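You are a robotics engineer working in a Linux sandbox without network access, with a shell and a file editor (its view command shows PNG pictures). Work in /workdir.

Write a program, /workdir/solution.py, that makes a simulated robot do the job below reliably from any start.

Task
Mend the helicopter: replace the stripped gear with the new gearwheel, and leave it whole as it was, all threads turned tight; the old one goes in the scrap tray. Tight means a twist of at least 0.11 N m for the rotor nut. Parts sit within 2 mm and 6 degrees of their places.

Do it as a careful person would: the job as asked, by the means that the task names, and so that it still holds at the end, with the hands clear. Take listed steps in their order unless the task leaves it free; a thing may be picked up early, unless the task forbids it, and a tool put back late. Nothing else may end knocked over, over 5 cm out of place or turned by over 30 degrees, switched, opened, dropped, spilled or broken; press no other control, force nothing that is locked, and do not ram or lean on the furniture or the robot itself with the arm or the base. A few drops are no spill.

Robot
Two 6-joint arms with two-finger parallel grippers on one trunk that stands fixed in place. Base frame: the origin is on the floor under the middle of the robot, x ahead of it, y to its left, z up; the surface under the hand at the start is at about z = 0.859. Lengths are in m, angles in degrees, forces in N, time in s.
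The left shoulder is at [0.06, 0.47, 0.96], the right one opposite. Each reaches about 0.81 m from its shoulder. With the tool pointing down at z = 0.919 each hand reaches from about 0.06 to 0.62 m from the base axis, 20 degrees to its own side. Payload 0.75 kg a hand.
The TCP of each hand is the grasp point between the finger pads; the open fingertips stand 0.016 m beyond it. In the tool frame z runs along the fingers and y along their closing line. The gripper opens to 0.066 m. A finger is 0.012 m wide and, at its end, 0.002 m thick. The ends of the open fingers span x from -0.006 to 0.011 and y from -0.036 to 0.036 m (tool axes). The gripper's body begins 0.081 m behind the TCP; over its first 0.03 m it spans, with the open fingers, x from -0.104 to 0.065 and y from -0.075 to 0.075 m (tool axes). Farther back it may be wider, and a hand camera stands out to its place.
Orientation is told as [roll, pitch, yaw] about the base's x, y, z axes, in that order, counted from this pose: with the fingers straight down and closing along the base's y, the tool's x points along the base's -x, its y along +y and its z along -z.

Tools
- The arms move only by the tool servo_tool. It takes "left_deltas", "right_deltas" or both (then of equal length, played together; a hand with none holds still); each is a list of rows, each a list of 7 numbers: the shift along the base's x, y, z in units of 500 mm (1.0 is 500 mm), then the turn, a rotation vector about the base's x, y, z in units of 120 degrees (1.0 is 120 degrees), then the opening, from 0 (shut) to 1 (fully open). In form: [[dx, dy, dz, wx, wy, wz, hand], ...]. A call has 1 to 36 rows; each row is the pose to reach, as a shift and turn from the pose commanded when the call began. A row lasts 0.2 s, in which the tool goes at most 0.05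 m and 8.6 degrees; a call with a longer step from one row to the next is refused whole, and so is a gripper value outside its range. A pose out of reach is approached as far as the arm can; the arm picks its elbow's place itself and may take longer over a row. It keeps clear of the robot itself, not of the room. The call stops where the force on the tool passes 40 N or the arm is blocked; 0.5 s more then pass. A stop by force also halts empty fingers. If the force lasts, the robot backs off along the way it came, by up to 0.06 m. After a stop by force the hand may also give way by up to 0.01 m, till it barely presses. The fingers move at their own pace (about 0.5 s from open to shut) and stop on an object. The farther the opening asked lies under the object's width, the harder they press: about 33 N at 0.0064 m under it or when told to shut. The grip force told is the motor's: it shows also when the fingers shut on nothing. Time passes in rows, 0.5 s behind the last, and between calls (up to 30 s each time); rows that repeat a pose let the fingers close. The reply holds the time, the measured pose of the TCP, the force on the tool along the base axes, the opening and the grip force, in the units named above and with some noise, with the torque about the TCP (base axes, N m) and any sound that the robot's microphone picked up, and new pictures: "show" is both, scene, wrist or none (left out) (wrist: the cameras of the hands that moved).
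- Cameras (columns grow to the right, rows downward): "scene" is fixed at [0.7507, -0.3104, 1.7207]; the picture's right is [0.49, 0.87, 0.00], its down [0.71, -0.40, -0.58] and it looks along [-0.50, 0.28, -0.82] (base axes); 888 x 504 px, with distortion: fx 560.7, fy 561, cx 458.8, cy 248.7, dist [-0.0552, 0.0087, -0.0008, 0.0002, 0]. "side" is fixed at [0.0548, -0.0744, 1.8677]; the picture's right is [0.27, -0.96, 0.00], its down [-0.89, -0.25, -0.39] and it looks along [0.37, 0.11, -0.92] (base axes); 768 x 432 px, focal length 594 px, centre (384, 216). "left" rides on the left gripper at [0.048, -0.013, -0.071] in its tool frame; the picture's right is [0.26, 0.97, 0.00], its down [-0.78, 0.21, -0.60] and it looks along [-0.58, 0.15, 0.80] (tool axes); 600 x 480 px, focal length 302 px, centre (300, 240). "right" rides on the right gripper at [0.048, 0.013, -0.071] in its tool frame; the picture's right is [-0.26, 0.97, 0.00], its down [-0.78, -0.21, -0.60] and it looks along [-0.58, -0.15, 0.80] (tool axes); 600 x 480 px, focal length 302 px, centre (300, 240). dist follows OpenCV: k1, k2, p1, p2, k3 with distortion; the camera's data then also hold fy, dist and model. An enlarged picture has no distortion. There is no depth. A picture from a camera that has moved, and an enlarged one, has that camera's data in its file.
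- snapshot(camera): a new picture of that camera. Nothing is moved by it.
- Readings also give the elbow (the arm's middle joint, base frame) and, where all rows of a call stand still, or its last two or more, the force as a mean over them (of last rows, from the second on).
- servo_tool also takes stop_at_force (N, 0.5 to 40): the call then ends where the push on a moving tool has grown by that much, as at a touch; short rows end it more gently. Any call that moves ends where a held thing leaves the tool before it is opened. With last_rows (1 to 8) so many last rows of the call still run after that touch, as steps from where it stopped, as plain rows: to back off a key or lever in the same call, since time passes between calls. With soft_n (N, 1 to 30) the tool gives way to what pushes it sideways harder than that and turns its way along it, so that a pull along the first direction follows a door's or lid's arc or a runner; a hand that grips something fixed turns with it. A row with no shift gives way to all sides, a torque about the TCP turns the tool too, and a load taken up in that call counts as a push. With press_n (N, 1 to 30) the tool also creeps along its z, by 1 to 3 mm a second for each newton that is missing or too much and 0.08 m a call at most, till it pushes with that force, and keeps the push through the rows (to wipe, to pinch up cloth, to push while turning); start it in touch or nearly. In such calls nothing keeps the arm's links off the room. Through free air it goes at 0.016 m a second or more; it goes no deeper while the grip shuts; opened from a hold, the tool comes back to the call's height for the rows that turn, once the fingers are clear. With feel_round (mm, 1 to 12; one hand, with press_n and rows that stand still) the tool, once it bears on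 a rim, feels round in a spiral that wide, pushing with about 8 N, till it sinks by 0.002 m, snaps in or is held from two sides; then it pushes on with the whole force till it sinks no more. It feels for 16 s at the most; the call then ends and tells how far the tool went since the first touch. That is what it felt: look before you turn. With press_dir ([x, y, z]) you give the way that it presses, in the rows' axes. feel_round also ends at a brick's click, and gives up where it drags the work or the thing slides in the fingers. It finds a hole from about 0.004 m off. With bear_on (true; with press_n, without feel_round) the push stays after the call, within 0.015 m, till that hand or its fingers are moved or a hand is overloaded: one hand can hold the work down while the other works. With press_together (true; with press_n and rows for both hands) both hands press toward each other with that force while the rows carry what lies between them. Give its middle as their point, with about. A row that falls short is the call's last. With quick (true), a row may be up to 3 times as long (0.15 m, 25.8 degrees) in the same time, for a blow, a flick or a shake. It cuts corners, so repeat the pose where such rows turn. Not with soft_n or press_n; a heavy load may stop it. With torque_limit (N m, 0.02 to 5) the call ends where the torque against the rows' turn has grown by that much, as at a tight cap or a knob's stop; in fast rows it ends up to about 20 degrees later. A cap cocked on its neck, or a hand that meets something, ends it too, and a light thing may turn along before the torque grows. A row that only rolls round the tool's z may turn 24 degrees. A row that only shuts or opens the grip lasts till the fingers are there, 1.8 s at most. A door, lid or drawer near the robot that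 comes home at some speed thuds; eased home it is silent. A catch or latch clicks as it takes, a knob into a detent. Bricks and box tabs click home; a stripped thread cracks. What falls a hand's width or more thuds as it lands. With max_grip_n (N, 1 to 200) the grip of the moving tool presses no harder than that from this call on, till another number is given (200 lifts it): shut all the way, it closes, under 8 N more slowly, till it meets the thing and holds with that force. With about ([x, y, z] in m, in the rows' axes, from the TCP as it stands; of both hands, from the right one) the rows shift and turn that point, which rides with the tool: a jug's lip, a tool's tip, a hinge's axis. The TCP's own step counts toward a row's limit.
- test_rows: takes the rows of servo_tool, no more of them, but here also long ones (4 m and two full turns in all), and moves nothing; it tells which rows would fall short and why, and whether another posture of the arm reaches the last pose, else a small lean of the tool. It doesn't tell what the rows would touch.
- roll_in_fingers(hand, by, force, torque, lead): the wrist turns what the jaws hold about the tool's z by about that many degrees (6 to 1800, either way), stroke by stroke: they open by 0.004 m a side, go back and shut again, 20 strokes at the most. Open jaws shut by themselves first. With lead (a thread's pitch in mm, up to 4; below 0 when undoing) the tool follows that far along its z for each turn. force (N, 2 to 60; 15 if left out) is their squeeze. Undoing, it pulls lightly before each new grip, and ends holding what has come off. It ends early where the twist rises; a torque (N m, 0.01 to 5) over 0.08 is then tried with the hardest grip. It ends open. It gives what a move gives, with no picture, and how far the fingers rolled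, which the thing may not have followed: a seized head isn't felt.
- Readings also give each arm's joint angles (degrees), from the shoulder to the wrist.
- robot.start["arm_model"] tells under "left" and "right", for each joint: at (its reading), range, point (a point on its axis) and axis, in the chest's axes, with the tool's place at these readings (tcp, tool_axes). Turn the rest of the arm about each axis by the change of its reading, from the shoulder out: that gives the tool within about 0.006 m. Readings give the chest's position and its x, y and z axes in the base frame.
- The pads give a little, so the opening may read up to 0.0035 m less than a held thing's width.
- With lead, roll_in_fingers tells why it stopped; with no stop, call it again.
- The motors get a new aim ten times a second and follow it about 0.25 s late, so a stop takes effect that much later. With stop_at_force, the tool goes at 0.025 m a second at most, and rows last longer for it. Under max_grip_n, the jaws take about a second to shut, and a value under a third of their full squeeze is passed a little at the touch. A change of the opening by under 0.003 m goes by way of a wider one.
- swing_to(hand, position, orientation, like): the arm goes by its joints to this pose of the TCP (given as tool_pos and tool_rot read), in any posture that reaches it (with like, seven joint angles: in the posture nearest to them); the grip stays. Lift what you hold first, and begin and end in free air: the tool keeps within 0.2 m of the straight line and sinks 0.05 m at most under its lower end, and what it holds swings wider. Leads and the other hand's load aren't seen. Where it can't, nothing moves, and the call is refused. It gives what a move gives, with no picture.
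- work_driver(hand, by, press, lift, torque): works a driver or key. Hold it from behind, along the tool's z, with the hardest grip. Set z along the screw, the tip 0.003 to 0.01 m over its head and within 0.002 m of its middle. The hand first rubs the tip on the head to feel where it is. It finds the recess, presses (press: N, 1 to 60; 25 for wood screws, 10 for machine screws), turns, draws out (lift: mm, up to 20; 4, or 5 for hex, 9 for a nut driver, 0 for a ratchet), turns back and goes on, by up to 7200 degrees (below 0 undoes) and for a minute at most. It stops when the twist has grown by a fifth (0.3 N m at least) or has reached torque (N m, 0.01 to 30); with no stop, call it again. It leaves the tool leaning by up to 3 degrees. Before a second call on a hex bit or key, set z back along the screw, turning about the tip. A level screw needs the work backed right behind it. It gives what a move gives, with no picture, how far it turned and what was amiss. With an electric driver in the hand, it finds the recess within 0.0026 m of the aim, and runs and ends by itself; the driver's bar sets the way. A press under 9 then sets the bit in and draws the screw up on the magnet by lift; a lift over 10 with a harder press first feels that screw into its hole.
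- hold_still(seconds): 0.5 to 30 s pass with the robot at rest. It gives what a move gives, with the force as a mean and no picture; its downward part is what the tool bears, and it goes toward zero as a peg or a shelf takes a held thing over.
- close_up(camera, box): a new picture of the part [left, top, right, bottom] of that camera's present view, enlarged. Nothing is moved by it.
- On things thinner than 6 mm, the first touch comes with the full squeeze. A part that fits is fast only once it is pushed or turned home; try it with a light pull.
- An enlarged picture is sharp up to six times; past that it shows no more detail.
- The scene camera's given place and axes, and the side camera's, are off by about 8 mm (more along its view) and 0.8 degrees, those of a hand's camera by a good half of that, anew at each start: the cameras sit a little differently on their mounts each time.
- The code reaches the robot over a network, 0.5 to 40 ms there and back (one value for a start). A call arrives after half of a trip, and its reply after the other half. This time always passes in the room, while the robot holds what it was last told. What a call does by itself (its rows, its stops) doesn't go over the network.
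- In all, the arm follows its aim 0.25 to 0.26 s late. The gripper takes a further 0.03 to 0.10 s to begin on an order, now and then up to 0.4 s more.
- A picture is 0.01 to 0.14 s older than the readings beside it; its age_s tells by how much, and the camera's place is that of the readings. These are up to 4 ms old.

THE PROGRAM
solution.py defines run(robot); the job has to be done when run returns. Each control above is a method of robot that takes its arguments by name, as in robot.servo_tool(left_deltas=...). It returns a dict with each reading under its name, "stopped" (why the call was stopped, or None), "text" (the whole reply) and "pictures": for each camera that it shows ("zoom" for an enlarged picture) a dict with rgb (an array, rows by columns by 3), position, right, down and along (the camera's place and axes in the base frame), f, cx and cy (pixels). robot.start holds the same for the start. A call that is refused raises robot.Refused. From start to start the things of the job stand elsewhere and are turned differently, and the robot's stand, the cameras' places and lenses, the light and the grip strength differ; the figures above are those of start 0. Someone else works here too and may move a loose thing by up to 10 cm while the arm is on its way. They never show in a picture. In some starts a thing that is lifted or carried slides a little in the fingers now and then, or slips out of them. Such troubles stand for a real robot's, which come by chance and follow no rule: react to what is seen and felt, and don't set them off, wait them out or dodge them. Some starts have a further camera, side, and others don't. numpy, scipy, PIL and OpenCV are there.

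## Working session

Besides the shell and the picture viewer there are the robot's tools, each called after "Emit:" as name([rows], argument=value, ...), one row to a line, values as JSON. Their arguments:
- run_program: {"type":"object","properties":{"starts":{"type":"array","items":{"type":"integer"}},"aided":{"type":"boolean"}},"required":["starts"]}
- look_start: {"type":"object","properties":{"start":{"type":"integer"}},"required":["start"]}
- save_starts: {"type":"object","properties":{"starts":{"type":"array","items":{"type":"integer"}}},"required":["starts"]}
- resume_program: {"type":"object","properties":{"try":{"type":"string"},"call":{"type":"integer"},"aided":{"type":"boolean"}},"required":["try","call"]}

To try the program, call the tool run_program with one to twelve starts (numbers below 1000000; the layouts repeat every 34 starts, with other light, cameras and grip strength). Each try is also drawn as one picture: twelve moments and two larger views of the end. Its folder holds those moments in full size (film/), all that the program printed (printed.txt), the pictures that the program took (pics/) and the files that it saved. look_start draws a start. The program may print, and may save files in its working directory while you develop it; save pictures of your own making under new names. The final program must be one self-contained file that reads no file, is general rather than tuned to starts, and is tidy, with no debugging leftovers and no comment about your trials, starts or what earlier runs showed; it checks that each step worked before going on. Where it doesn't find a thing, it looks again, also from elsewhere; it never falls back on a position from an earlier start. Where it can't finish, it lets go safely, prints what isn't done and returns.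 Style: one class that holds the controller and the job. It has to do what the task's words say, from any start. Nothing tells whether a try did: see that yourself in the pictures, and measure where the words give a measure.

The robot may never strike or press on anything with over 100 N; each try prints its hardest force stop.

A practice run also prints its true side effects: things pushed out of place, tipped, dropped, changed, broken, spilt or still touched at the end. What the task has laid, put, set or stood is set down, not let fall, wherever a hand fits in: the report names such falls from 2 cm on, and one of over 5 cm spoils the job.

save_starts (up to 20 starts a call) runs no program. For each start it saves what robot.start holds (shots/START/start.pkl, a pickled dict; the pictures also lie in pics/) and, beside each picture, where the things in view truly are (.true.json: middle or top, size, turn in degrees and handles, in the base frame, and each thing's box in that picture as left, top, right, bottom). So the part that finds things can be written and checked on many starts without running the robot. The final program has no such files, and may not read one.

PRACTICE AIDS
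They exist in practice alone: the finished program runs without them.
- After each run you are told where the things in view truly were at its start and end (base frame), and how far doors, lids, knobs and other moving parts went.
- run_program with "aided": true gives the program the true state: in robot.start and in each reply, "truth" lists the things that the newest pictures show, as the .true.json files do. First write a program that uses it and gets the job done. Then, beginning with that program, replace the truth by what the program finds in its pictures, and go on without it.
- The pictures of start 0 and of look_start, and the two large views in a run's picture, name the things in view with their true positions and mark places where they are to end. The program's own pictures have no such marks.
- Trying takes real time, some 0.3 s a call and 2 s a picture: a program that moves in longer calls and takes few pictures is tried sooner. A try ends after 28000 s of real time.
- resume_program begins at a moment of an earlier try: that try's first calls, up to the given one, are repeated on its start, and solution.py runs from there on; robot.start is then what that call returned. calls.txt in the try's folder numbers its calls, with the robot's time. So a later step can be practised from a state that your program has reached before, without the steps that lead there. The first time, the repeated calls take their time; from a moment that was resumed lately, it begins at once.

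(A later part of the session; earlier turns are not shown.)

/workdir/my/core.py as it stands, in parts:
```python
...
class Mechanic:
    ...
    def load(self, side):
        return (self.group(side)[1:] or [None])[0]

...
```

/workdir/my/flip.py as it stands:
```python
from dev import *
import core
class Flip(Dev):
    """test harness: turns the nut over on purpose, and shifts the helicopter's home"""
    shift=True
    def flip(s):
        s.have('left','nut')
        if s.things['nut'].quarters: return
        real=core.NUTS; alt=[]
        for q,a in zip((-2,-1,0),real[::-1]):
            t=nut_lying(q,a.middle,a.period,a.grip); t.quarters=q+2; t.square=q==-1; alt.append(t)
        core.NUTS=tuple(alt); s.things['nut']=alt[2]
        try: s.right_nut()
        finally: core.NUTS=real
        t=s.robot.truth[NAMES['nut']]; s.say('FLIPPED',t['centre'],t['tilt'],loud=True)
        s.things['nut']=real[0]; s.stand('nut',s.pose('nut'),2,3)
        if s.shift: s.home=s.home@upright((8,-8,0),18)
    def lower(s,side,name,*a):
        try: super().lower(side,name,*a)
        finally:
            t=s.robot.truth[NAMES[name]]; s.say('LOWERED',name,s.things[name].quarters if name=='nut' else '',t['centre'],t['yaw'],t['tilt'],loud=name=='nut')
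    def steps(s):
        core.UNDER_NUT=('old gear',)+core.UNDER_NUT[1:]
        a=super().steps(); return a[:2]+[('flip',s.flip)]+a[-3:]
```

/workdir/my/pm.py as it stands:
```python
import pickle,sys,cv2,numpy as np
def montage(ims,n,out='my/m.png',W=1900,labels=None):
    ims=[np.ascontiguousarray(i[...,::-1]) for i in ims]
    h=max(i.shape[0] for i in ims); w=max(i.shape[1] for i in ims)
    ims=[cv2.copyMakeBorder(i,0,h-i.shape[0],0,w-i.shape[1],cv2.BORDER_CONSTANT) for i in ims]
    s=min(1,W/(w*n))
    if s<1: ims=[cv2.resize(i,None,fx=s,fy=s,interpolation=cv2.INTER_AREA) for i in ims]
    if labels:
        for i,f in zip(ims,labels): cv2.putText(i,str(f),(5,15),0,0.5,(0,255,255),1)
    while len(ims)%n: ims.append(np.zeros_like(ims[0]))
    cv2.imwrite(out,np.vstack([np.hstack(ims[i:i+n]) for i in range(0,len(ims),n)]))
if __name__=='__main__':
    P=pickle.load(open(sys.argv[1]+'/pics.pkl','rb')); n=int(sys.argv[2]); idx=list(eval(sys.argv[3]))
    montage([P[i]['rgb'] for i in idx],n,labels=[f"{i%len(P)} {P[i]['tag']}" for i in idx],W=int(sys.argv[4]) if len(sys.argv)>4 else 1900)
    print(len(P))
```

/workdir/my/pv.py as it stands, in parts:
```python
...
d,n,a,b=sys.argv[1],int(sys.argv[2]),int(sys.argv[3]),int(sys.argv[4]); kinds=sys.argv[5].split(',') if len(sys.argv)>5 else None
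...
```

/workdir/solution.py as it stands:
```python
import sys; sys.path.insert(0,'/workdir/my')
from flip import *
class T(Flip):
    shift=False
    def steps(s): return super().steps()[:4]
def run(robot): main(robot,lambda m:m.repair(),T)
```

```bash
cd /workdir; for d in runs/050_*; do echo == $d; grep "roll \|nut height\|STOPPED" $d/trace.txt | sed -n 13,22p | cut -c1-150; done; cp my/core.py solution.py; cp my/core.py my/core_v9.py; rm -rf my/src_v9; cp -r src my/src_v9; python3 -m pyflakes solution.py 2>&1 | head
```

```text
== runs/050_start240
143   roll 300 turns 5.83 [-152.0, -88.0, -88.0, -88.0] tip [  1.4   -5.79 140.4 ] yaw 98.2 tilt 0.4 F [-3.3, 4.7, 5.9] Tz -0.15 w 23.1 g 33.3 
148   roll -299 turns 5.83 [-151.0, -88.0, -88.0, -88.0] tip [  4.66  -4.25 144.2 ] yaw 159.4 tilt 0.8 F [-3.0, 3.6, -0.7] Tz 0.08 w 36.0 g 0.0 
156   roll 132 turns 6.20 [-20.0, -88.0, -88.0, -88.0] tip [ -0.06   2.3  139.86] yaw -69.6 tilt 0.5 F [3.0, -3.6, 12.2] Tz -0.08 w 24.6 g 33.4 
159   nut height 137.4
162   nut height 142.3
286   roll -300 turns 5.17 [-111.0, -88.0, -88.0, -89.0] tip [  3.24  -0.34 137.11] yaw 158.7 tilt 1.0 F [0.2, 0.5, 6.8] Tz 0.08 w 25.1 g 24.5 
289   nut height 136.8
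292   nut height 136.7
== runs/050_start251
127   roll 300 turns 5.83 [-156.0, -89.0, -89.0, -89.0] tip [  0.77  -4.91 137.85] yaw 100.8 tilt 0.6 F [3.2, -4.3, 8.9] Tz -0.11 w 23.7 g 25.1 
132   roll -300 turns 5.83 [-156.0, -89.0, -89.0, -89.0] tip [  4.07  -2.84 138.33] yaw 161.6 tilt 0.8 F [4.0, -5.5, 2.5] Tz 0.11 w 35.7 g 0.0 
141   roll 132 turns 6.20 [-25.0, -89.0, -89.0, -89.0] tip [ -0.99   2.49 138.68] yaw -66.8 tilt 0.1 F [2.7, -2.3, 8.9] Tz -0.06 w 25.0 g 25.0 
144   nut height 137.3
147   nut height 144.8
281   roll -300 turns 5.17 [-131.0, -90.0, -90.0, -90.0] tip [  5.09  -1.37 137.84] yaw 162.5 tilt 0.5 F [5.0, -4.9, 9.8] Tz 0.17 w 23.4 g 20.9 
284   nut height 136.8
287   nut height 137.0
== runs/050_start276
124   roll 300 turns 5.83 [-147.0, -90.0, -90.0, -90.0] tip [  0.46  -2.2  140.76] yaw 121.8 tilt 0.1 F [1.5, -0.4, 10.4] Tz -0.1 w 24.6 g 32.8 
129   roll -299 turns 5.83 [-146.0, -90.0, -90.0, -90.0] tip [  1.94   1.32 141.12] yaw -177.1 tilt 0.1 F [-2.0, 0.9, -2.3] Tz 0.09 w 35.7 g 0.1 
138   roll 132 turns 6.20 [-17.0, -90.0, -90.0, -90.0] tip [ -3.09   2.16 138.97] yaw -45.8 tilt 0.3 F [-5.5, 2.6, 6.6] Tz -0.05 w 23.5 g 33.0 
141   nut height 137.7
144   nut height 146.0
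267   roll -300 turns 5.17 [-129.0, -90.0, -90.0, -90.0] tip [  3.19   0.61 137.72] yaw -177.1 tilt 0.6 F [-3.8, 2.7, 3.3] Tz 0.09 w 24.8 g 22.3 
270   nut height 136.7
273   nut height 136.9
== runs/050_start278
120   roll 300 turns 5.83 [-165.0, -91.0, -91.0, -91.0] tip [  0.66  -1.87 139.43] yaw 113.2 tilt 0.9 F [-1.0, 2.7, 6.1] Tz -0.13 w 24.8 g 30.9 
125   roll -301 turns 5.83 [-165.0, -92.0, -92.0, -92.0] tip [  2.64   0.37 139.91] yaw 173.4 tilt 0.9 F [-2.4, 2.0, -2.2] Tz 0.08 w 35.7 g 0.1 
131   roll 132 turns 6.20 [-33.0, -92.0, -92.0, -92.0] tip [ -1.9    2.04 139.7 ] yaw -54.8 tilt 1.0 F [-1.6, 2.4, 8.2] Tz -0.08 w 23.0 g 31.3 
134   nut height 137.4
137   nut height 146.5
262   roll -300 turns 5.17 [-119.0, -94.0, -94.0, -94.0] tip [  4.82  -1.06 137.23] yaw 174.0 tilt 0.5 F [-1.5, 1.6, 2.7] Tz 0.11 w 23.2 g 22.7 
265   nut height 136.3
268   nut height 137.1
python3.13: No module named pyflakes
```

Emit:
run_program(starts=[285,286,287,288,289,290,291,292,293,294,295,296])

```text
start 285: the program ran to its end; ended at 1235 s after 731 calls; force stops 0; side effects: none; picture: runs/051_start285/film.png
truly, at the start (base frame, m): gearwheel middle [0.302, 0.259, 0.876], turned 5.0 degrees; bearing bridge middle [0.398, 0.07, 0.945], turned -90.0 degrees; swashplate middle [0.398, 0.07, 0.961], turned -90.0 degrees; rotor head middle [0.398, 0.07, 0.985], turned -90.0 degrees; rotor nut middle [0.398, 0.07, 1.006], turned -90.0 degrees; stripped gear middle [0.398, 0.07, 0.928], turned -90.0 degrees; scrap tray top [0.363, -0.315, 0.872], turned -90.0 degrees; model helicopter middle [0.398, -0.008, 0.938], turned -90.0 degrees; scrap tray middle [0.363, -0.315, 0.881], turned -90.0 degrees; nut driver middle [0.555, 0.22, 0.877],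 turned 180.0 degrees; speed controller board middle [0.59, 0.09, 0.882], turned -90.0 degrees; flight battery middle [0.615, 0.291, 0.883], turned 91.0 degrees; brass wool ball middle [0.57, -0.09, 0.888], turned -90.0 degrees
truly, at the end (base frame, m): gearwheel middle [0.395, 0.081, 0.928], turned -35.0 degrees; bearing bridge middle [0.395, 0.081, 0.945], turned -95.0 degrees; swashplate middle [0.395, 0.081, 0.961], turned -95.0 degrees; rotor head middle [0.395, 0.081, 0.985], turned -95.0 degrees; rotor nut middle [0.394, 0.081, 1.006], turned -12.0 degrees; stripped gear middle [0.364, -0.316, 0.88], turned -90.0 degrees; scrap tray top [0.363, -0.315, 0.872], turned -90.0 degrees; scrap tray middle [0.363, -0.315, 0.881], turned -90.0 degrees; white battery minus lead middle [0.559, 0.583, 0.872]; white battery plug middle [0.557, 0.51, 0.872], turned 179.0 degrees; white battery plus lead middle [0.566, 0.583, 0.872]; flight battery middle [0.558, 0.679, 0.883], turned -91.0 degrees; tape measure hook middle [0.517, 0.834, 0.881], slid to -0.0 (shut 0.0, open 0.05); blue battery plug middle [0.61, 0.46, 0.872], turned 1.0 degrees; orange battery minus lead middle [0.629, 0.623, 0.872]; orange battery plug middle [0.631, 0.55, 0.872], turned -178.0 degrees
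truly, parts that move: tape measure hook slides from 0 (shut) to 50 (open) mm: -0 at the start, -0 to -0 on the way, -0 at the end; pitch stick turns from 0 (shut) to 27 (open) degrees: -0 at the start, -0 to -0 on the way, -0 at the end; roll gimbal turns from 0 (shut) to 25 (open) degrees: 0 at the start, 0 to 0 on the way, 0 at the end; rear left motor turns from 0 (shut) to 360 (open) degrees: -0 at the start, -0 to -0 on the way, -0 at the end; temperature dial turns from 0 (shut) to 240 (open) degrees: 0 at the start, 0 to 0 on the way, 0 at the end; throttle stick turns from -27 (shut) to 27 (open) degrees: -27 at the start, -27 to -27 on the way, -27 at the end; transmitter power switch turns from -12 (shut) to 12 (open) degrees: -12 at the start, -12 to -12 on the way, -12 at the end; yaw gimbal turns from 0 (shut) to 25 (open) degrees: 0 at the start, 0 to 0 on the way, 0 at the end
The nut is tight at about 0.20 N m.
The helicopter is mended.

start 286: the program ran to its end; ended at 1082 s after 646 calls; force stops 0; side effects: none; picture: runs/051_start286/film.png
truly, at the start (base frame, m): gearwheel middle [0.286, 0.335, 0.876], turned -115.0 degrees; bearing bridge middle [0.398, 0.17, 0.945], turned -90.0 degrees; swashplate middle [0.398, 0.17, 0.961], turned -90.0 degrees; rotor head middle [0.398, 0.17, 0.985], turned -90.0 degrees; rotor nut middle [0.398, 0.17, 1.006], turned -90.0 degrees; stripped gear middle [0.398, 0.17, 0.928], turned -90.0 degrees; scrap tray top [0.363, -0.215, 0.872], turned -90.0 degrees; model helicopter middle [0.398, 0.092, 0.938], turned -90.0 degrees; nut driver middle [0.555, 0.32, 0.877], turned 180.0 degrees; scrap tray middle [0.363, -0.215, 0.881], turned -90.0 degrees; speed controller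 board middle [0.59, 0.19, 0.882], turned -90.0 degrees; flight battery middle [0.615, 0.391, 0.883], turned 91.0 degrees
truly, at the end (base frame, m): gearwheel middle [0.391, 0.177, 0.928], turned -153.0 degrees; bearing bridge middle [0.391, 0.177, 0.945], turned -94.0 degrees; swashplate middle [0.391, 0.178, 0.961], turned -94.0 degrees; rotor head middle [0.391, 0.178, 0.985], turned -94.0 degrees; rotor nut middle [0.391, 0.178, 1.006], turned 77.0 degrees; stripped gear middle [0.37, -0.225, 0.88], turned -148.0 degrees; scrap tray top [0.363, -0.215, 0.872], turned -90.0 degrees; white battery plug middle [0.557, 0.61, 0.872], turned 179.0 degrees; white battery minus lead middle [0.559, 0.683, 0.872]; white battery plus lead middle [0.566, 0.683, 0.872]; blue battery plug middle [0.61, 0.56, 0.872], turned 1.0 degrees; flight battery middle [0.558, 0.779, 0.883], turned -91.0 degrees; blue battery plus lead middle [0.603, 0.487, 0.872]; blue battery minus lead middle [0.611, 0.487, 0.872]; orange battery plug middle [0.631, 0.65, 0.872], turned -178.0 degrees; nut driver middle [0.555, 0.32, 0.877], turned 180.0 degrees
truly, parts that move: soldering station switch turns from -12 (shut) to 12 (open) degrees: -12 at the start, -12 to -12 on the way, -12 at the end; pitch stick turns from 0 (shut) to 27 (open) degrees: -0 at the start, -0 to -0 on the way, -0 at the end; tape measure hook slides from 0 (shut) to 50 (open) mm: -0 at the start, -0 to -0 on the way, -0 at the end; temperature dial turns from 0 (shut) to 240 (open) degrees: 0 at the start, 0 to 0 on the way, 0 at the end; throttle stick turns from -27 (shut) to 27 (open) degrees: -27 at the start, -27 to -27 on the way, -27 at the end; transmitter power switch turns from -12 (shut) to 12 (open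) degrees: -12 at the start, -12 to -12 on the way, -12 at the end; roll gimbal turns from 0 (shut) to 25 (open) degrees: 0 at the start, 0 to 0 on the way, 0 at the end; yaw gimbal turns from 0 (shut) to 25 (open) degrees: 0 at the start, 0 to 0 on the way, 0 at the end
The nut is tight at about 0.20 N m.
The helicopter is mended.

start 287: the program ran to its end; ended at 453 s after 254 calls; force stops 0; side effects: none; picture: runs/051_start287/film.png
truly, at the start (base frame, m): gearwheel middle [0.331, 0.292, 0.876], turned 152.0 degrees; bearing bridge middle [0.448, 0.22, 0.945], turned -90.0 degrees; swashplate middle [0.448, 0.22, 0.961], turned -90.0 degrees; rotor head middle [0.448, 0.22, 0.985], turned -90.0 degrees; rotor nut middle [0.448, 0.22, 1.006], turned -90.0 degrees; stripped gear middle [0.448, 0.22, 0.928], turned -90.0 degrees; scrap tray top [0.413, -0.165, 0.872], turned -90.0 degrees; model helicopter middle [0.448, 0.142, 0.938], turned -90.0 degrees; nut driver middle [0.605, 0.37, 0.877], turned 180.0 degrees; speed controller board middle [0.64, 0.24, 0.882], turned -90.0 degrees; flight battery middle [0.665, 0.441, 0.883], turned 91.0 degrees; scrap tray middle [0.413, -0.165, 0.881], turned -90.0 degrees
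truly, at the end (base frame, m): gearwheel middle [0.331, 0.292, 0.876], turned 152.0 degrees; bearing bridge middle [0.449, 0.221, 0.945], turned -89.0 degrees; swashplate middle [0.159, 0.085, 0.055], turned -28.0 degrees; rotor head middle [0.441, 0.578, 0.883], turned 90.0 degrees; rotor nut middle [0.539, 0.462, 0.874], turned 4.0 degrees; stripped gear middle [0.449, 0.221, 0.928], turned -89.0 degrees; scrap tray top [0.413, -0.165, 0.872], turned -90.0 degrees; white battery minus lead middle [0.609, 0.733, 0.872]; model helicopter middle [0.45, 0.144, 0.938], turned -89.0 degrees; nut driver middle [0.605, 0.37, 0.877], turned 180.0 degrees
truly, parts that move: temperature dial turns from 0 (shut) to 240 (open) degrees: 0 at the start, 0 to 0 on the way, 0 at the end; pitch stick turns from 0 (shut) to 27 (open) degrees: -0 at the start, -0 to -0 on the way, -0 at the end; tape measure hook slides from 0 (shut) to 50 (open) mm: -0 at the start, -0 to -0 on the way, -0 at the end; throttle stick turns from -27 (shut) to 27 (open) degrees: -27 at the start, -27 to -27 on the way, -27 at the end; transmitter power switch turns from -12 (shut) to 12 (open) degrees: -12 at the start, -12 to -12 on the way, -12 at the end; yaw gimbal turns from 0 (shut) to 25 (open) degrees: 0 at the start, 0 to 0 on the way, 0 at the end; roll gimbal turns from 0 (shut) to 25 (open) degrees: 0 at the start, 0 to 0 on the way, 0 at the end; stop button slides from 0 (shut) to 2 (open) mm: -0 at the start, -0 to -0 on the way, -0 at the end
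Trying again: the swashplate slipped out of the fingers.
Stopped: the swashplate is nowhere to be seen. Not done: lay the swashplate aside; lay the bridge aside; lay the old gear aside; put the old gear in the scrap tray; mount the new gear; mount the bridge; see that the helicopter stands in its place; mount the swashplate; mount the rotor head; start the nut; tighten the nut; see that all parts sit right.

start 288: the program ran to its end; ended at 1084 s after 642 calls; force stops 0; side effects: none; picture: runs/051_start288/film.png
truly, at the start (base frame, m): gearwheel middle [0.288, 0.351, 0.876], turned 15.0 degrees; bearing bridge middle [0.398, 0.22, 0.945], turned -90.0 degrees; swashplate middle [0.398, 0.22, 0.961], turned -90.0 degrees; rotor head middle [0.398, 0.22, 0.985], turned -90.0 degrees; rotor nut middle [0.398, 0.22, 1.006], turned -90.0 degrees; stripped gear middle [0.398, 0.22, 0.928], turned -90.0 degrees; scrap tray top [0.363, -0.165, 0.872], turned -90.0 degrees; model helicopter middle [0.398, 0.142, 0.938], turned -90.0 degrees; scrap tray middle [0.363, -0.165, 0.881], turned -90.0 degrees; nut driver middle [0.555, 0.37, 0.877], turned 180.0 degrees; speed controller board middle [0.59, 0.24, 0.882], turned -90.0 degrees
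truly, at the end (base frame, m): gearwheel middle [0.392, 0.226, 0.928], turned 28.0 degrees; bearing bridge middle [0.392, 0.226, 0.945], turned -92.0 degrees; swashplate middle [0.392, 0.226, 0.961], turned -92.0 degrees; rotor head middle [0.392, 0.226, 0.985], turned -93.0 degrees; rotor nut middle [0.392, 0.226, 1.006], turned 69.0 degrees; stripped gear middle [0.363, -0.165, 0.88], turned -90.0 degrees; scrap tray top [0.363, -0.165, 0.872], turned -90.0 degrees; white battery plug middle [0.557, 0.66, 0.872], turned 179.0 degrees; white battery minus lead middle [0.559, 0.733, 0.872]; blue battery plus lead middle [0.603, 0.537, 0.872]; white battery plus lead middle [0.566, 0.733, 0.872]; nut driver middle [0.555, 0.37, 0.877], turned 180.0 degrees; blue battery plug middle [0.61, 0.61, 0.872], turned 1.0 degrees; blue battery minus lead middle [0.611, 0.537, 0.872]; model helicopter middle [0.389, 0.148, 0.938], turned -92.0 degrees; flight battery middle [0.615, 0.441, 0.883], turned 91.0 degrees
truly, parts that move: pitch stick turns from 0 (shut) to 27 (open) degrees: -0 at the start, -0 to -0 on the way, -0 at the end; throttle stick turns from -27 (shut) to 27 (open) degrees: -27 at the start, -27 to -27 on the way, -27 at the end; tape measure hook slides from 0 (shut) to 50 (open) mm: -0 at the start, -0 to -0 on the way, -0 at the end; temperature dial turns from 0 (shut) to 240 (open) degrees: 0 at the start, 0 to 0 on the way, 0 at the end; transmitter power switch turns from -12 (shut) to 12 (open) degrees: -12 at the start, -12 to -12 on the way, -12 at the end; roll gimbal turns from 0 (shut) to 25 (open) degrees: 0 at the start, 0 to 0 on the way, 0 at the end; yaw gimbal turns from 0 (shut) to 25 (open) degrees: 0 at the start, 0 to 0 on the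 way, 0 at the end; fume fan switch turns from -12 (shut) to 12 (open) degrees: -12 at the start, -12 to -12 on the way, -12 at the end
The nut is tight at about 0.26 N m.
The helicopter is mended.

start 289: the program ran to its end; ended at 1127 s after 662 calls; force stops 0; side effects: none; picture: runs/051_start289/film.png
truly, at the start (base frame, m): gearwheel middle [0.42, 0.48, 0.876], turned -146.0 degrees; bearing bridge middle [0.448, 0.27, 0.945], turned -90.0 degrees; swashplate middle [0.448, 0.27, 0.961], turned -90.0 degrees; rotor head middle [0.448, 0.27, 0.985], turned -90.0 degrees; rotor nut middle [0.448, 0.27, 1.006], turned -90.0 degrees; stripped gear middle [0.448, 0.27, 0.928], turned -90.0 degrees; scrap tray top [0.413, -0.115, 0.872], turned -90.0 degrees; model helicopter middle [0.448, 0.192, 0.938], turned -90.0 degrees; nut driver middle [0.605, 0.42, 0.877], turned 180.0 degrees; speed controller board middle [0.64, 0.29, 0.882], turned -90.0 degrees; flight battery middle [0.665, 0.491, 0.883], turned 91.0 degrees; blue battery plus lead middle [0.653, 0.587, 0.872]; blue battery minus lead middle [0.661, 0.587, 0.872]
truly, at the end (base frame, m): gearwheel middle [0.45, 0.27, 0.928], turned -152.0 degrees; bearing bridge middle [0.45, 0.271, 0.945], turned -91.0 degrees; swashplate middle [0.45, 0.271, 0.961], turned -92.0 degrees; rotor head middle [0.45, 0.271, 0.985], turned -92.0 degrees; rotor nut middle [0.45, 0.271, 1.006], turned 106.0 degrees; stripped gear middle [0.415, -0.117, 0.88], turned -89.0 degrees; scrap tray top [0.413, -0.115, 0.872], turned -90.0 degrees; model helicopter middle [0.448, 0.193, 0.938], turned -91.0 degrees; nut driver middle [0.605, 0.42, 0.877], turned 180.0 degrees; white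 battery plug middle [0.607, 0.71, 0.872], turned 179.0 degrees
truly, parts that move: pitch stick turns from 0 (shut) to 27 (open) degrees: -0 at the start, -0 to -0 on the way, -0 at the end; soldering station switch turns from -12 (shut) to 12 (open) degrees: -12 at the start, -12 to -12 on the way, -12 at the end; tape measure hook slides from 0 (shut) to 50 (open) mm: -0 at the start, -0 to -0 on the way, -0 at the end; throttle stick turns from -27 (shut) to 27 (open) degrees: -27 at the start, -27 to -27 on the way, -27 at the end; temperature dial turns from 0 (shut) to 240 (open) degrees: 0 at the start, 0 to 0 on the way, 0 at the end; transmitter power switch turns from -12 (shut) to 12 (open) degrees: -12 at the start, -12 to -12 on the way, -12 at the end; yaw gimbal turns from 0 (shut) to 25 (open) degrees: 0 at the start, 0 to 0 on the way, 0 at the end; roll gimbal turns from 0 (shut) to 25 (open) degrees: 0 at the start, 0 to 0 on the way, 0 at the end
The nut is tight at about 0.21 N m.
The helicopter is mended.

start 290: the program ran to its end; ended at 1179 s after 732 calls; force stops 0; side effects: none; picture: runs/051_start290/film.png
truly, at the start (base frame, m): gearwheel middle [0.3, 0.277, 0.876], turned -100.0 degrees; bearing bridge middle [0.398, 0.12, 0.945], turned -90.0 degrees; swashplate middle [0.398, 0.12, 0.961], turned -90.0 degrees; rotor head middle [0.398, 0.12, 0.985], turned -90.0 degrees; rotor nut middle [0.398, 0.12, 1.006], turned -90.0 degrees; stripped gear middle [0.398, 0.12, 0.928], turned -90.0 degrees; scrap tray top [0.363, -0.265, 0.872], turned -90.0 degrees; model helicopter middle [0.398, 0.042, 0.938], turned -90.0 degrees; scrap tray middle [0.363, -0.265, 0.881], turned -90.0 degrees; nut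 driver middle [0.555, 0.27, 0.877], turned 180.0 degrees; speed controller board middle [0.59, 0.14, 0.882], turned -90.0 degrees; flight battery middle [0.615, 0.341, 0.883], turned 91.0 degrees
truly, at the end (base frame, m): gearwheel middle [0.39, 0.129, 0.928], turned -94.0 degrees; bearing bridge middle [0.39, 0.128, 0.945], turned -94.0 degrees; swashplate middle [0.389, 0.129, 0.961], turned -94.0 degrees; rotor head middle [0.39, 0.129, 0.985], turned -95.0 degrees; rotor nut middle [0.39, 0.129, 1.006], turned 128.0 degrees; stripped gear middle [0.359, -0.263, 0.88], turned -91.0 degrees; scrap tray top [0.363, -0.265, 0.872], turned -90.0 degrees; white battery plug middle [0.557, 0.56, 0.872], turned 179.0 degrees; white battery minus lead middle [0.559, 0.633, 0.872]; white battery plus lead middle [0.566, 0.633, 0.872]; flight battery middle [0.558, 0.729, 0.883], turned -91.0 degrees; scrap tray middle [0.363, -0.265, 0.881], turned -90.0 degrees; blue battery plug middle [0.61, 0.51, 0.872], turned 1.0 degrees; orange battery plug middle [0.631, 0.6, 0.872], turned -178.0 degrees; orange battery minus lead middle [0.629, 0.673, 0.872]; blue battery plus lead middle [0.603, 0.437, 0.872]
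truly, parts that move: pitch stick turns from 0 (shut) to 27 (open) degrees: -0 at the start, -0 to -0 on the way, -0 at the end; roll gimbal turns from 0 (shut) to 25 (open) degrees: 0 at the start, 0 to 0 on the way, 0 at the end; throttle stick turns from -27 (shut) to 27 (open) degrees: -27 at the start, -27 to -27 on the way, -27 at the end; tape measure hook slides from 0 (shut) to 50 (open) mm: -0 at the start, -0 to -0 on the way, -0 at the end; rear left motor turns from 0 (shut) to 360 (open) degrees: -0 at the start, -0 to -0 on the way, -0 at the end; temperature dial turns from 0 (shut) to 240 (open) degrees: 0 at the start, 0 to 0 on the way, 0 at the end; transmitter power switch turns from -12 (shut) to 12 (open) degrees: -12 at the start, -12 to -12 on the way, -12 at the end; yaw gimbal turns from 0 (shut) to 25 (open) degrees: 0 at the start, 0 to 0 on the way, 0 at the end
Trying again: the new gear slipped out of the fingers.
Trying again: the nut was not where it had been.
The nut is tight at about 0.24 N m.
The helicopter is mended.

start 291: the program ran to its end; ended at 1103 s after 662 calls; force stops 0; side effects: none; picture: runs/051_start291/film.png
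truly, at the start (base frame, m): gearwheel middle [0.285, 0.194, 0.876], turned 55.0 degrees; bearing bridge middle [0.398, 0.17, 0.945], turned -90.0 degrees; swashplate middle [0.398, 0.17, 0.961], turned -90.0 degrees; rotor head middle [0.398, 0.17, 0.985], turned -90.0 degrees; rotor nut middle [0.398, 0.17, 1.006], turned -90.0 degrees; stripped gear middle [0.398, 0.17, 0.928], turned -90.0 degrees; scrap tray top [0.363, -0.215, 0.872], turned -90.0 degrees; model helicopter middle [0.398, 0.092, 0.938], turned -90.0 degrees; scrap tray middle [0.363, -0.215, 0.881], turned -90.0 degrees; nut driver middle [0.555, 0.32, 0.877], turned 180.0 degrees; speed controller board middle [0.59, 0.19, 0.882], turned -90.0 degrees; brass wool ball middle [0.57, 0.01, 0.888], turned -90.0 degrees
truly, at the end (base frame, m): gearwheel middle [0.392, 0.165, 0.928], turned 87.0 degrees; bearing bridge middle [0.392, 0.166, 0.945], turned -94.0 degrees; swashplate middle [0.392, 0.166, 0.961], turned -94.0 degrees; rotor head middle [0.392, 0.165, 0.985], turned -95.0 degrees; rotor nut middle [0.392, 0.165, 1.006], turned 117.0 degrees; stripped gear middle [0.362, -0.212, 0.88], turned -150.0 degrees; scrap tray top [0.363, -0.215, 0.872], turned -90.0 degrees; blue battery plus lead middle [0.603, 0.487, 0.872]; blue battery minus lead middle [0.611, 0.487, 0.872]; nut driver middle [0.555, 0.32, 0.877], turned 180.0 degrees
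truly, parts that move: pitch stick turns from 0 (shut) to 27 (open) degrees: -0 at the start, -0 to -0 on the way, -0 at the end; roll gimbal turns from 0 (shut) to 25 (open) degrees: 0 at the start, 0 to 0 on the way, 0 at the end; throttle stick turns from -27 (shut) to 27 (open) degrees: -27 at the start, -27 to -27 on the way, -27 at the end; yaw gimbal turns from 0 (shut) to 25 (open) degrees: 0 at the start, 0 to 0 on the way, 0 at the end; transmitter power switch turns from -12 (shut) to 12 (open) degrees: -12 at the start, -12 to -12 on the way, -12 at the end; tape measure hook slides from 0 (shut) to 50 (open) mm: -0 at the start, -0 to -0 on the way, -0 at the end; temperature dial turns from 0 (shut) to 240 (open) degrees: 0 at the start, 0 to 0 on the way, 0 at the end; stop button slides from 0 (shut) to 2 (open) mm: -0 at the start, -0 to -0 on the way, -0 at the end
The nut is tight at about 0.22 N m.
The helicopter is mended.

start 292: the program ran to its end; ended at 1164 s after 691 calls; force stops 0; side effects: none; picture: runs/051_start292/film.png
truly, at the start (base frame, m): gearwheel middle [0.489, 0.363, 0.876], turned 13.0 degrees; bearing bridge middle [0.448, 0.12, 0.945], turned -90.0 degrees; swashplate middle [0.448, 0.12, 0.961], turned -90.0 degrees; rotor head middle [0.448, 0.12, 0.985], turned -90.0 degrees; rotor nut middle [0.448, 0.12, 1.006], turned -90.0 degrees; stripped gear middle [0.448, 0.12, 0.928], turned -90.0 degrees; scrap tray top [0.413, -0.265, 0.872], turned -90.0 degrees; model helicopter middle [0.448, 0.042, 0.938], turned -90.0 degrees; scrap tray middle [0.413, -0.265, 0.881], turned -90.0 degrees; nut driver middle [0.605, 0.27, 0.877], turned 180.0 degrees; speed controller board middle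 [0.64, 0.14, 0.882], turned -90.0 degrees
truly, at the end (base frame, m): gearwheel middle [0.442, 0.125, 0.928], turned -32.0 degrees; bearing bridge middle [0.442, 0.125, 0.945], turned -92.0 degrees; swashplate middle [0.442, 0.126, 0.961], turned -93.0 degrees; rotor head middle [0.442, 0.126, 0.985], turned -93.0 degrees; rotor nut middle [0.442, 0.125, 1.006], turned 134.0 degrees; stripped gear middle [0.413, -0.265, 0.88], turned -150.0 degrees; scrap tray top [0.413, -0.265, 0.872], turned -90.0 degrees; white battery plug middle [0.607, 0.56, 0.872], turned 179.0 degrees; white battery minus lead middle [0.609, 0.633, 0.872]; white battery plus lead middle [0.616, 0.633, 0.872]; scrap tray middle [0.413, -0.265, 0.881], turned -90.0 degrees; flight battery middle [0.608, 0.729, 0.883], turned -91.0 degrees
truly, parts that move: pitch stick turns from 0 (shut) to 27 (open) degrees: -0 at the start, -0 to -0 on the way, -0 at the end; soldering station switch turns from -12 (shut) to 12 (open) degrees: -12 at the start, -12 to -12 on the way, -12 at the end; roll gimbal turns from 0 (shut) to 25 (open) degrees: 0 at the start, 0 to 0 on the way, 0 at the end; tape measure hook slides from 0 (shut) to 50 (open) mm: -0 at the start, -0 to -0 on the way, -0 at the end; rear left motor turns from 0 (shut) to 360 (open) degrees: -0 at the start, -0 to -0 on the way, -0 at the end; transmitter power switch turns from -12 (shut) to 12 (open) degrees: -12 at the start, -12 to -12 on the way, -12 at the end; throttle stick turns from -27 (shut) to 27 (open) degrees: -27 at the start, -27 to -27 on the way, -27 at the end; temperature dial turns from 0 (shut) to 240 (open) degrees: 0 at the start, 0 to 0 on the way, 0 at the end
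The nut is tight at about 0.21 N m.
The helicopter is mended.

start 293: the program ran to its end; ended at 1758 s after 1004 calls; force stops 0; side effects: none; picture: runs/051_start293/film.png
truly, at the start (base frame, m): gearwheel middle [0.413, 0.334, 0.876], turned 126.0 degrees; bearing bridge middle [0.398, 0.12, 0.945], turned -90.0 degrees; swashplate middle [0.398, 0.12, 0.961], turned -90.0 degrees; rotor head middle [0.398, 0.12, 0.985], turned -90.0 degrees; rotor nut middle [0.398, 0.12, 1.006], turned -90.0 degrees; stripped gear middle [0.398, 0.12, 0.928], turned -90.0 degrees; scrap tray top [0.363, -0.265, 0.872], turned -90.0 degrees; model helicopter middle [0.398, 0.042, 0.938], turned -90.0 degrees; scrap tray middle [0.363, -0.265, 0.881], turned -90.0 degrees; brass wool ball middle [0.57, -0.04, 0.888], turned -90.0 degrees; nut driver middle [0.555, 0.27, 0.877], turned 180.0 degrees; speed controller board middle [0.59, 0.14, 0.882], turned -90.0 degrees; flight battery middle [0.615, 0.341, 0.883], turned 91.0 degrees
truly, at the end (base frame, m): gearwheel middle [0.387, 0.118, 0.928], turned 24.0 degrees; bearing bridge middle [0.387, 0.118, 0.945], turned -97.0 degrees; swashplate middle [0.387, 0.118, 0.961], turned 143.0 degrees; rotor head middle [0.387, 0.118, 0.985], turned 83.0 degrees; rotor nut middle [0.388, 0.118, 1.006], turned 173.0 degrees; stripped gear middle [0.368, -0.266, 0.88], turned -90.0 degrees; scrap tray top [0.363, -0.265, 0.872], turned -90.0 degrees; scrap tray middle [0.363, -0.265, 0.881], turned -90.0 degrees; blue battery plus lead middle [0.603, 0.437, 0.872]; blue battery minus lead middle [0.611, 0.437, 0.872]
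truly, parts that move: pitch stick turns from 0 (shut) to 27 (open) degrees: -0 at the start, -0 to -0 on the way, -0 at the end; roll gimbal turns from 0 (shut) to 25 (open) degrees: 0 at the start, 0 to 0 on the way, 0 at the end; throttle stick turns from -27 (shut) to 27 (open) degrees: -27 at the start, -27 to -27 on the way, -27 at the end; tape measure hook slides from 0 (shut) to 50 (open) mm: -0 at the start, -0 to -0 on the way, -0 at the end; rear left motor turns from 0 (shut) to 360 (open) degrees: -0 at the start, -0 to -0 on the way, -0 at the end; yaw gimbal turns from 0 (shut) to 25 (open) degrees: 0 at the start, 0 to 0 on the way, 0 at the end; transmitter power switch turns from -12 (shut) to 12 (open) degrees: -12 at the start, -12 to -12 on the way, -12 at the end; temperature dial turns from 0 (shut) to 240 (open) degrees: 0 at the start, 0 to 0 on the way, 0 at the end
Trying again: the left arm stopped: stopped in row 6 (left hand): the torque grew by the amount asked; the commanded pose is now the measured one.
Trying again: the left arm stopped: stopped in row 4 (left hand): the torque grew by the amount asked; the commanded pose is now the measured one.
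Trying again: the helicopter was not where it had been.
Trying again: the helicopter does not show under the nut.
Trying again: the helicopter was not where it had been.
Trying again: the swashplate does not lie as it did.
The nut is tight at about 0.21 N m.
The helicopter is mended.

start 294: the program ran to its end; ended at 1422 s after 682 calls; force stops 0; side effects: heli body was pushed out of place; picture: runs/051_start294/film.png
truly, at the start (base frame, m): gearwheel middle [0.445, 0.316, 0.876], turned 139.0 degrees; bearing bridge middle [0.398, 0.12, 0.945], turned -90.0 degrees; swashplate middle [0.398, 0.12, 0.961], turned -90.0 degrees; rotor head middle [0.398, 0.12, 0.985], turned -90.0 degrees; rotor nut middle [0.398, 0.12, 1.006], turned -90.0 degrees; stripped gear middle [0.398, 0.12, 0.928], turned -90.0 degrees; scrap tray top [0.363, -0.265, 0.872], turned -90.0 degrees; model helicopter middle [0.398, 0.042, 0.938], turned -90.0 degrees; scrap tray middle [0.363, -0.265, 0.881], turned -90.0 degrees; nut driver middle [0.555, 0.27, 0.877], turned 180.0 degrees; speed controller board middle [0.59, 0.14, 0.882], turned -90.0 degrees; flight battery middle [0.615, 0.341, 0.883], turned 91.0 degrees
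truly, at the end (base frame, m): gearwheel middle [0.391, 0.185, 0.928], turned 81.0 degrees; bearing bridge middle [0.45, 0.162, 0.878], turned -115.0 degrees; swashplate middle [0.506, 0.399, 0.877], turned 2.0 degrees; rotor head middle [0.433, 0.616, 0.883], turned 92.0 degrees; rotor nut middle [0.408, 0.4, 0.874], turned 17.0 degrees; stripped gear middle [0.367, -0.276, 0.88], turned -91.0 degrees; scrap tray top [0.363, -0.265, 0.872], turned -90.0 degrees; white battery plug middle [0.557, 0.56, 0.872], turned 179.0 degrees; white battery minus lead middle [0.559, 0.633, 0.872]; white battery plus lead middle [0.566, 0.633, 0.872]; flight battery middle [0.558, 0.729, 0.883], turned -91.0 degrees; blue battery plug middle [0.61, 0.51, 0.872], turned 1.0 degrees; scrap tray middle [0.363, -0.265, 0.881], turned -90.0 degrees; orange battery plug middle [0.631, 0.6, 0.872], turned -178.0 degrees; blue battery plus lead middle [0.603, 0.437, 0.872]; blue battery minus lead middle [0.611, 0.437, 0.872]
truly, parts that move: temperature dial turns from 0 (shut) to 240 (open) degrees: 0 at the start, 0 to 0 on the way, 0 at the end; pitch stick turns from 0 (shut) to 27 (open) degrees: -0 at the start, -0 to -0 on the way, -0 at the end; roll gimbal turns from 0 (shut) to 25 (open) degrees: 0 at the start, 0 to 0 on the way, 0 at the end; throttle stick turns from -27 (shut) to 27 (open) degrees: -27 at the start, -27 to -27 on the way, -27 at the end; tape measure hook slides from 0 (shut) to 50 (open) mm: -0 at the start, -0 to -0 on the way, -0 at the end; transmitter power switch turns from -12 (shut) to 12 (open) degrees: -12 at the start, -12 to -12 on the way, -12 at the end; yaw gimbal turns from 0 (shut) to 25 (open) degrees: 0 at the start, 0 to 0 on the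 way, 0 at the end; fume fan switch turns from -12 (shut) to 12 (open) degrees: -12 at the start, -12 to -12 on the way, -12 at the end
Trying again: the bridge slipped out of the fingers.
Trying again: the bridge did not go down to its seat.
Trying again: the bridge did not go down to its seat.
Trying again: the bridge did not go down to its seat.
Trying again: the bridge did not go down to its seat.
Trying again: the bridge did not go down to its seat.
Trying again: the bridge did not go down to its seat.
Trying again: the bridge did not find the mast.
Trying again: the bridge did not go down to its seat.
Trying again: the bridge slipped out of the fingers.
Stopped: it went wrong again and again. Not done: mount the bridge; see that the helicopter stands in its place; mount the swashplate; mount the rotor head; start the nut; tighten the nut; see that all parts sit right.

start 295: the program ran to its end; ended at 1218 s after 711 calls; force stops 0; side effects: none; picture: runs/051_start295/film.png
truly, at the start (base frame, m): gearwheel middle [0.35, 0.325, 0.876], turned -56.0 degrees; bearing bridge middle [0.448, 0.12, 0.945], turned -90.0 degrees; swashplate middle [0.448, 0.12, 0.961], turned -90.0 degrees; rotor head middle [0.448, 0.12, 0.985], turned -90.0 degrees; rotor nut middle [0.448, 0.12, 1.006], turned -90.0 degrees; stripped gear middle [0.448, 0.12, 0.928], turned -90.0 degrees; scrap tray top [0.413, -0.265, 0.872], turned -90.0 degrees; model helicopter middle [0.448, 0.042, 0.938], turned -90.0 degrees; scrap tray middle [0.413, -0.265, 0.881], turned -90.0 degrees; brass wool ball middle [0.62, -0.04, 0.888], turned -90.0 degrees; nut driver middle [0.605, 0.27, 0.877], turned 180.0 degrees
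truly, at the end (base frame, m): gearwheel middle [0.44, 0.125, 0.928], turned -95.0 degrees; bearing bridge middle [0.44, 0.125, 0.945], turned -95.0 degrees; swashplate middle [0.44, 0.125, 0.961], turned -96.0 degrees; rotor head middle [0.44, 0.125, 0.985], turned -95.0 degrees; rotor nut middle [0.439, 0.125, 1.006], turned 88.0 degrees; stripped gear middle [0.415, -0.271, 0.88], turned -149.0 degrees; scrap tray top [0.413, -0.265, 0.872], turned -90.0 degrees; white battery plug middle [0.607, 0.56, 0.872], turned 179.0 degrees; white battery minus lead middle [0.609, 0.633, 0.872]; scrap tray middle [0.413, -0.265, 0.881], turned -90.0 degrees; white battery plus lead middle [0.616, 0.633, 0.872]; flight battery middle [0.608, 0.729, 0.883], turned -91.0 degrees
truly, parts that move: pitch stick turns from 0 (shut) to 27 (open) degrees: -0 at the start, -0 to -0 on the way, -0 at the end; roll gimbal turns from 0 (shut) to 25 (open) degrees: 0 at the start, 0 to 0 on the way, 0 at the end; tape measure hook slides from 0 (shut) to 50 (open) mm: -0 at the start, -0 to -0 on the way, -0 at the end; rear left motor turns from 0 (shut) to 360 (open) degrees: -0 at the start, -0 to -0 on the way, -0 at the end; temperature dial turns from 0 (shut) to 240 (open) degrees: 0 at the start, 0 to 0 on the way, 0 at the end; throttle stick turns from -27 (shut) to 27 (open) degrees: -27 at the start, -27 to -27 on the way, -27 at the end; transmitter power switch turns from -12 (shut) to 12 (open) degrees: -12 at the start, -12 to -12 on the way, -12 at the end; yaw gimbal turns from 0 (shut) to 25 (open) degrees: 0 at the start, 0 to 0 on the way, 0 at the end
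The nut is tight at about 0.20 N m.
The helicopter is mended.

start 296: the program ran to its end; ended at 1163 s after 691 calls; force stops 0; side effects: none; picture: runs/051_start296/film.png
truly, at the start (base frame, m): gearwheel middle [0.337, 0.309, 0.876], turned 45.0 degrees; bearing bridge middle [0.448, 0.12, 0.945], turned -90.0 degrees; swashplate middle [0.448, 0.12, 0.961], turned -90.0 degrees; rotor head middle [0.448, 0.12, 0.985], turned -90.0 degrees; rotor nut middle [0.448, 0.12, 1.006], turned -90.0 degrees; stripped gear middle [0.448, 0.12, 0.928], turned -90.0 degrees; scrap tray top [0.413, -0.265, 0.872], turned -90.0 degrees; model helicopter middle [0.448, 0.042, 0.938], turned -90.0 degrees; scrap tray middle [0.413, -0.265, 0.881], turned -90.0 degrees; nut driver middle [0.605, 0.27, 0.877], turned 180.0 degrees; speed controller board middle [0.64, 0.14, 0.882], turned -90.0 degrees
truly, at the end (base frame, m): gearwheel middle [0.446, 0.119, 0.928], turned 24.0 degrees; bearing bridge middle [0.446, 0.119, 0.945], turned -96.0 degrees; swashplate middle [0.446, 0.119, 0.961], turned -96.0 degrees; rotor head middle [0.446, 0.119, 0.985], turned -95.0 degrees; rotor nut middle [0.446, 0.12, 1.006], turned 79.0 degrees; stripped gear middle [0.413, -0.273, 0.88], turned -152.0 degrees; scrap tray top [0.413, -0.265, 0.872], turned -90.0 degrees; white battery plug middle [0.607, 0.56, 0.872], turned 179.0 degrees; white battery minus lead middle [0.609, 0.633, 0.872]; scrap tray middle [0.413, -0.265, 0.881], turned -90.0 degrees; white battery plus lead middle [0.616, 0.633, 0.872]
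truly, parts that move: soldering station switch turns from -12 (shut) to 12 (open) degrees: -12 at the start, -12 to -12 on the way, -12 at the end; pitch stick turns from 0 (shut) to 27 (open) degrees: -0 at the start, -0 to -0 on the way, -0 at the end; roll gimbal turns from 0 (shut) to 25 (open) degrees: 0 at the start, 0 to 0 on the way, 0 at the end; tape measure hook slides from 0 (shut) to 50 (open) mm: -0 at the start, -0 to -0 on the way, -0 at the end; rear left motor turns from 0 (shut) to 360 (open) degrees: -0 at the start, -0 to -0 on the way, -0 at the end; temperature dial turns from 0 (shut) to 240 (open) degrees: 0 at the start, 0 to 0 on the way, 0 at the end; throttle stick turns from -27 (shut) to 27 (open) degrees: -27 at the start, -27 to -27 on the way, -27 at the end; transmitter power switch turns from -12 (shut) to 12 (open) degrees: -12 at the start, -12 to -12 on the way, -12 at the end
Trying again: the swashplate was not where it had been.
The nut is tight at about 0.23 N m.
The helicopter is mended.
```

```bash
cd /workdir; cat my/pv.py; ls runs/051_start287 runs/051_start287/pics | head -80; grep -n "held thing\|slip" runs/051_start287/calls.txt | head; head -3 runs/051_start287/calls.txt | cut -c1-300; cat my/calls.py
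```

```text
import sys,glob,os,cv2
sys.path.insert(0,'/workdir/my')
from pm import montage
d,n,a,b=sys.argv[1],int(sys.argv[2]),int(sys.argv[3]),int(sys.argv[4]); kinds=sys.argv[5].split(',') if len(sys.argv)>5 else None
fs=[f for f in sorted(glob.glob(d+'/pics/*.png')) if a<=int(os.path.basename(f)[:3])<=b and (not kinds or os.path.basename(f)[4:-4] in kinds)]
montage([cv2.imread(f)[...,::-1] for f in fs],n,out='/workdir/my/m.png',labels=[os.path.basename(f) for f in fs]); print(len(fs))
runs/051_start287:
calls.txt
film
film.png
pics
printed.txt
solution.py

runs/051_start287/pics:
000_left.json
000_left.png
000_right.json
000_right.png
000_scene.json
000_scene.png
000_side.json
000_side.png
003_scene.json
003_scene.png
006_left.json
006_left.png
008_left.json
008_left.png
011_left.json
011_left.png
015_left.json
015_left.png
017_left.json
017_left.png
020_left.json
020_left.png
022_left.json
022_left.png
025_left.json
025_left.png
027_left.json
027_left.png
030_left.json
030_left.png
032_left.json
032_left.png
035_left.json
035_left.png
038_left.json
038_left.png
040_left.json
040_left.png
044_left.json
044_left.png
047_left.json
047_left.png
063_left.json
063_left.png
078_left.json
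078_left.png
093_left.json
093_left.png
108_left.json
108_left.png
125_left.json
125_left.png
139_left.json
139_left.png
153_left.json
153_left.png
161_left.json
161_left.png
162_zoom.json
162_zoom.png
164_left.json
164_left.png
165_zoom.json
165_zoom.png
170_left.json
170_left.png
176_left.json
176_left.png
179_left.json
179_left.png
182_left.json
1 1.3 s swing_to
2 2.9 s swing_to
3 3.0 s snapshot
import pickle,sys,numpy as np
D=pickle.load(open(sys.argv[1]+'/dev.pkl','rb')); side=sys.argv[4] if len(sys.argv)>4 else 'left'
for n,name,k,r in D['log']:
    if int(sys.argv[2])<=n<=int(sys.argv[3]) and 'clock' in r:
        t={x['name']:x for x in r.get('truth') or []}.get('model helicopter')
        print(n,name,{a:(len(b) if 'deltas' in a else np.round(b,3).tolist() if isinstance(b,list) else b) for a,b in k.items()},r['clock'],r[side+'_tool_pos'],r[side+'_tool_rot'],r[side+'_joint angles'],r[side+'_wrist_force'],r['stopped'] or '',t and (t['yaw'],t['tilt']), [l[:150] for l in r['text'].split('\n') if ': ' not in l[:22] or 'heard' in l or 'note' in l])
```

View /workdir/runs/051_start287/film.png

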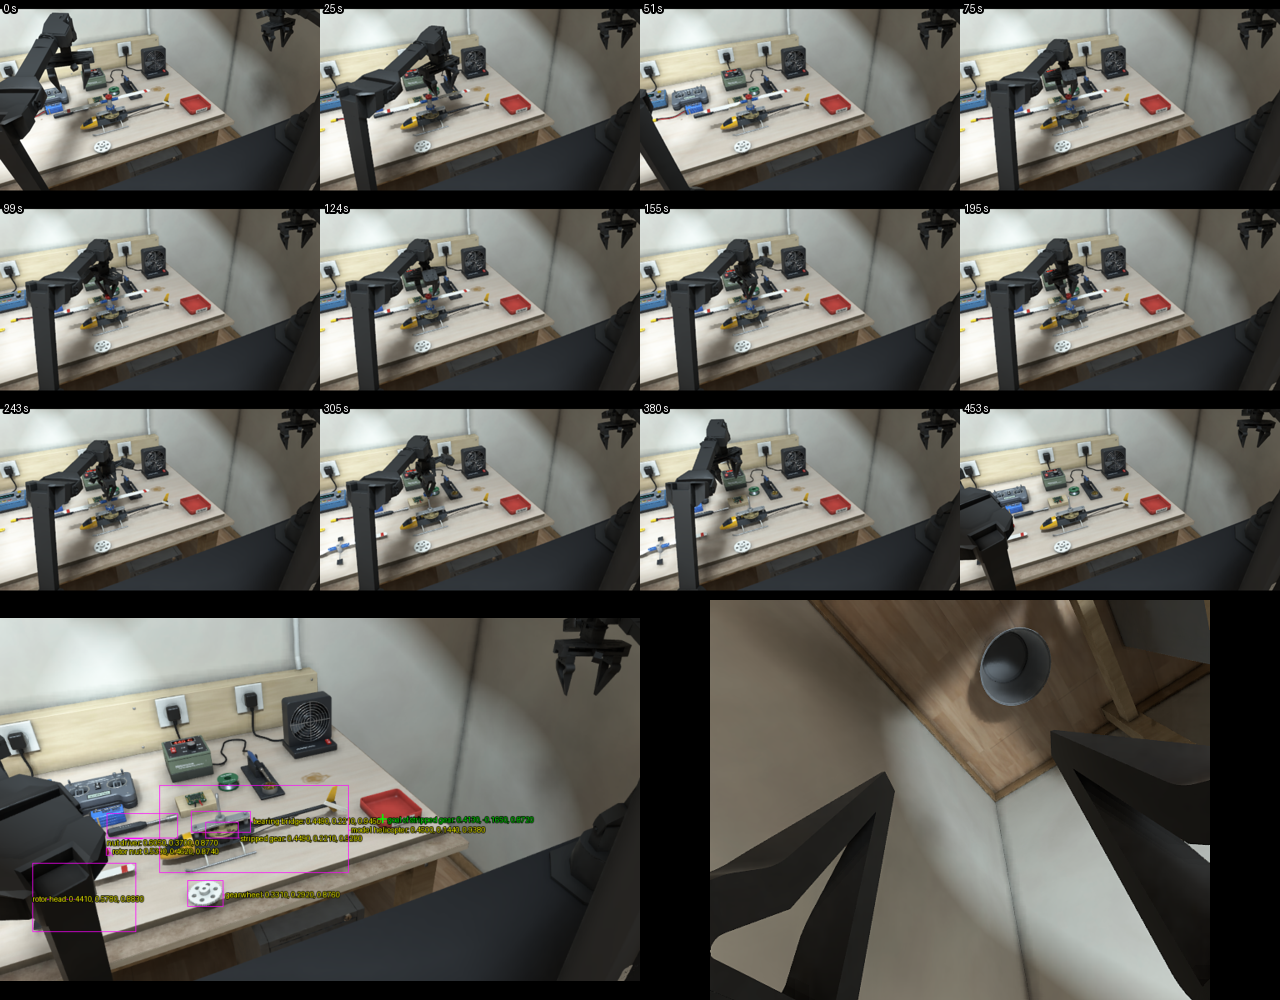

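```bash
cd /workdir; sed -n 188,222p runs/051_start287/calls.txt | paste - - - ; cd my; python3 pv.py ../runs/051_start287 3 192 216; grep -l . ../runs/051_start287/pics/2{0,1}*_left.json | while read f; do python3 -c "
import json,sys; d=json.load(open('$f')); print('$f'[-14:], d.get('position'))"; done
```

```text
188 312.8 s servo_tool	189 313.6 s swing_to	190 316.7 s servo_tool
191 318.4 s servo_tool	192 318.5 s snapshot	193 323.4 s servo_tool
194 323.4 s snapshot	195 329.0 s servo_tool	196 330.8 s servo_tool
197 330.8 s snapshot	198 337.0 s servo_tool	199 337.1 s snapshot
200 342.6 s servo_tool	201 342.6 s snapshot	202 346.7 s servo_tool
203 346.7 s snapshot	204 351.8 s servo_tool	205 351.8 s snapshot
206 355.8 s servo_tool	207 355.9 s snapshot	208 360.2 s servo_tool
209 360.2 s snapshot	210 365.7 s servo_tool	211 365.7 s snapshot
212 370.1 s servo_tool	213 370.1 s snapshot	214 374.3 s servo_tool
215 374.3 s snapshot	216 379.9 s servo_tool	217 379.9 s snapshot
218 385.9 s servo_tool	219 386.0 s snapshot	220 389.4 s servo_tool
221 389.4 s snapshot	222 392.7 s servo_tool	
6
/203_left.json [0.4586, 0.537, 1.0107]
/208_left.json [0.4339, 0.2683, 1.1232]
/210_left.json [0.433, 0.2685, 1.0575]
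/218_left.json [0.4348, 0.2702, 1.1049]
```

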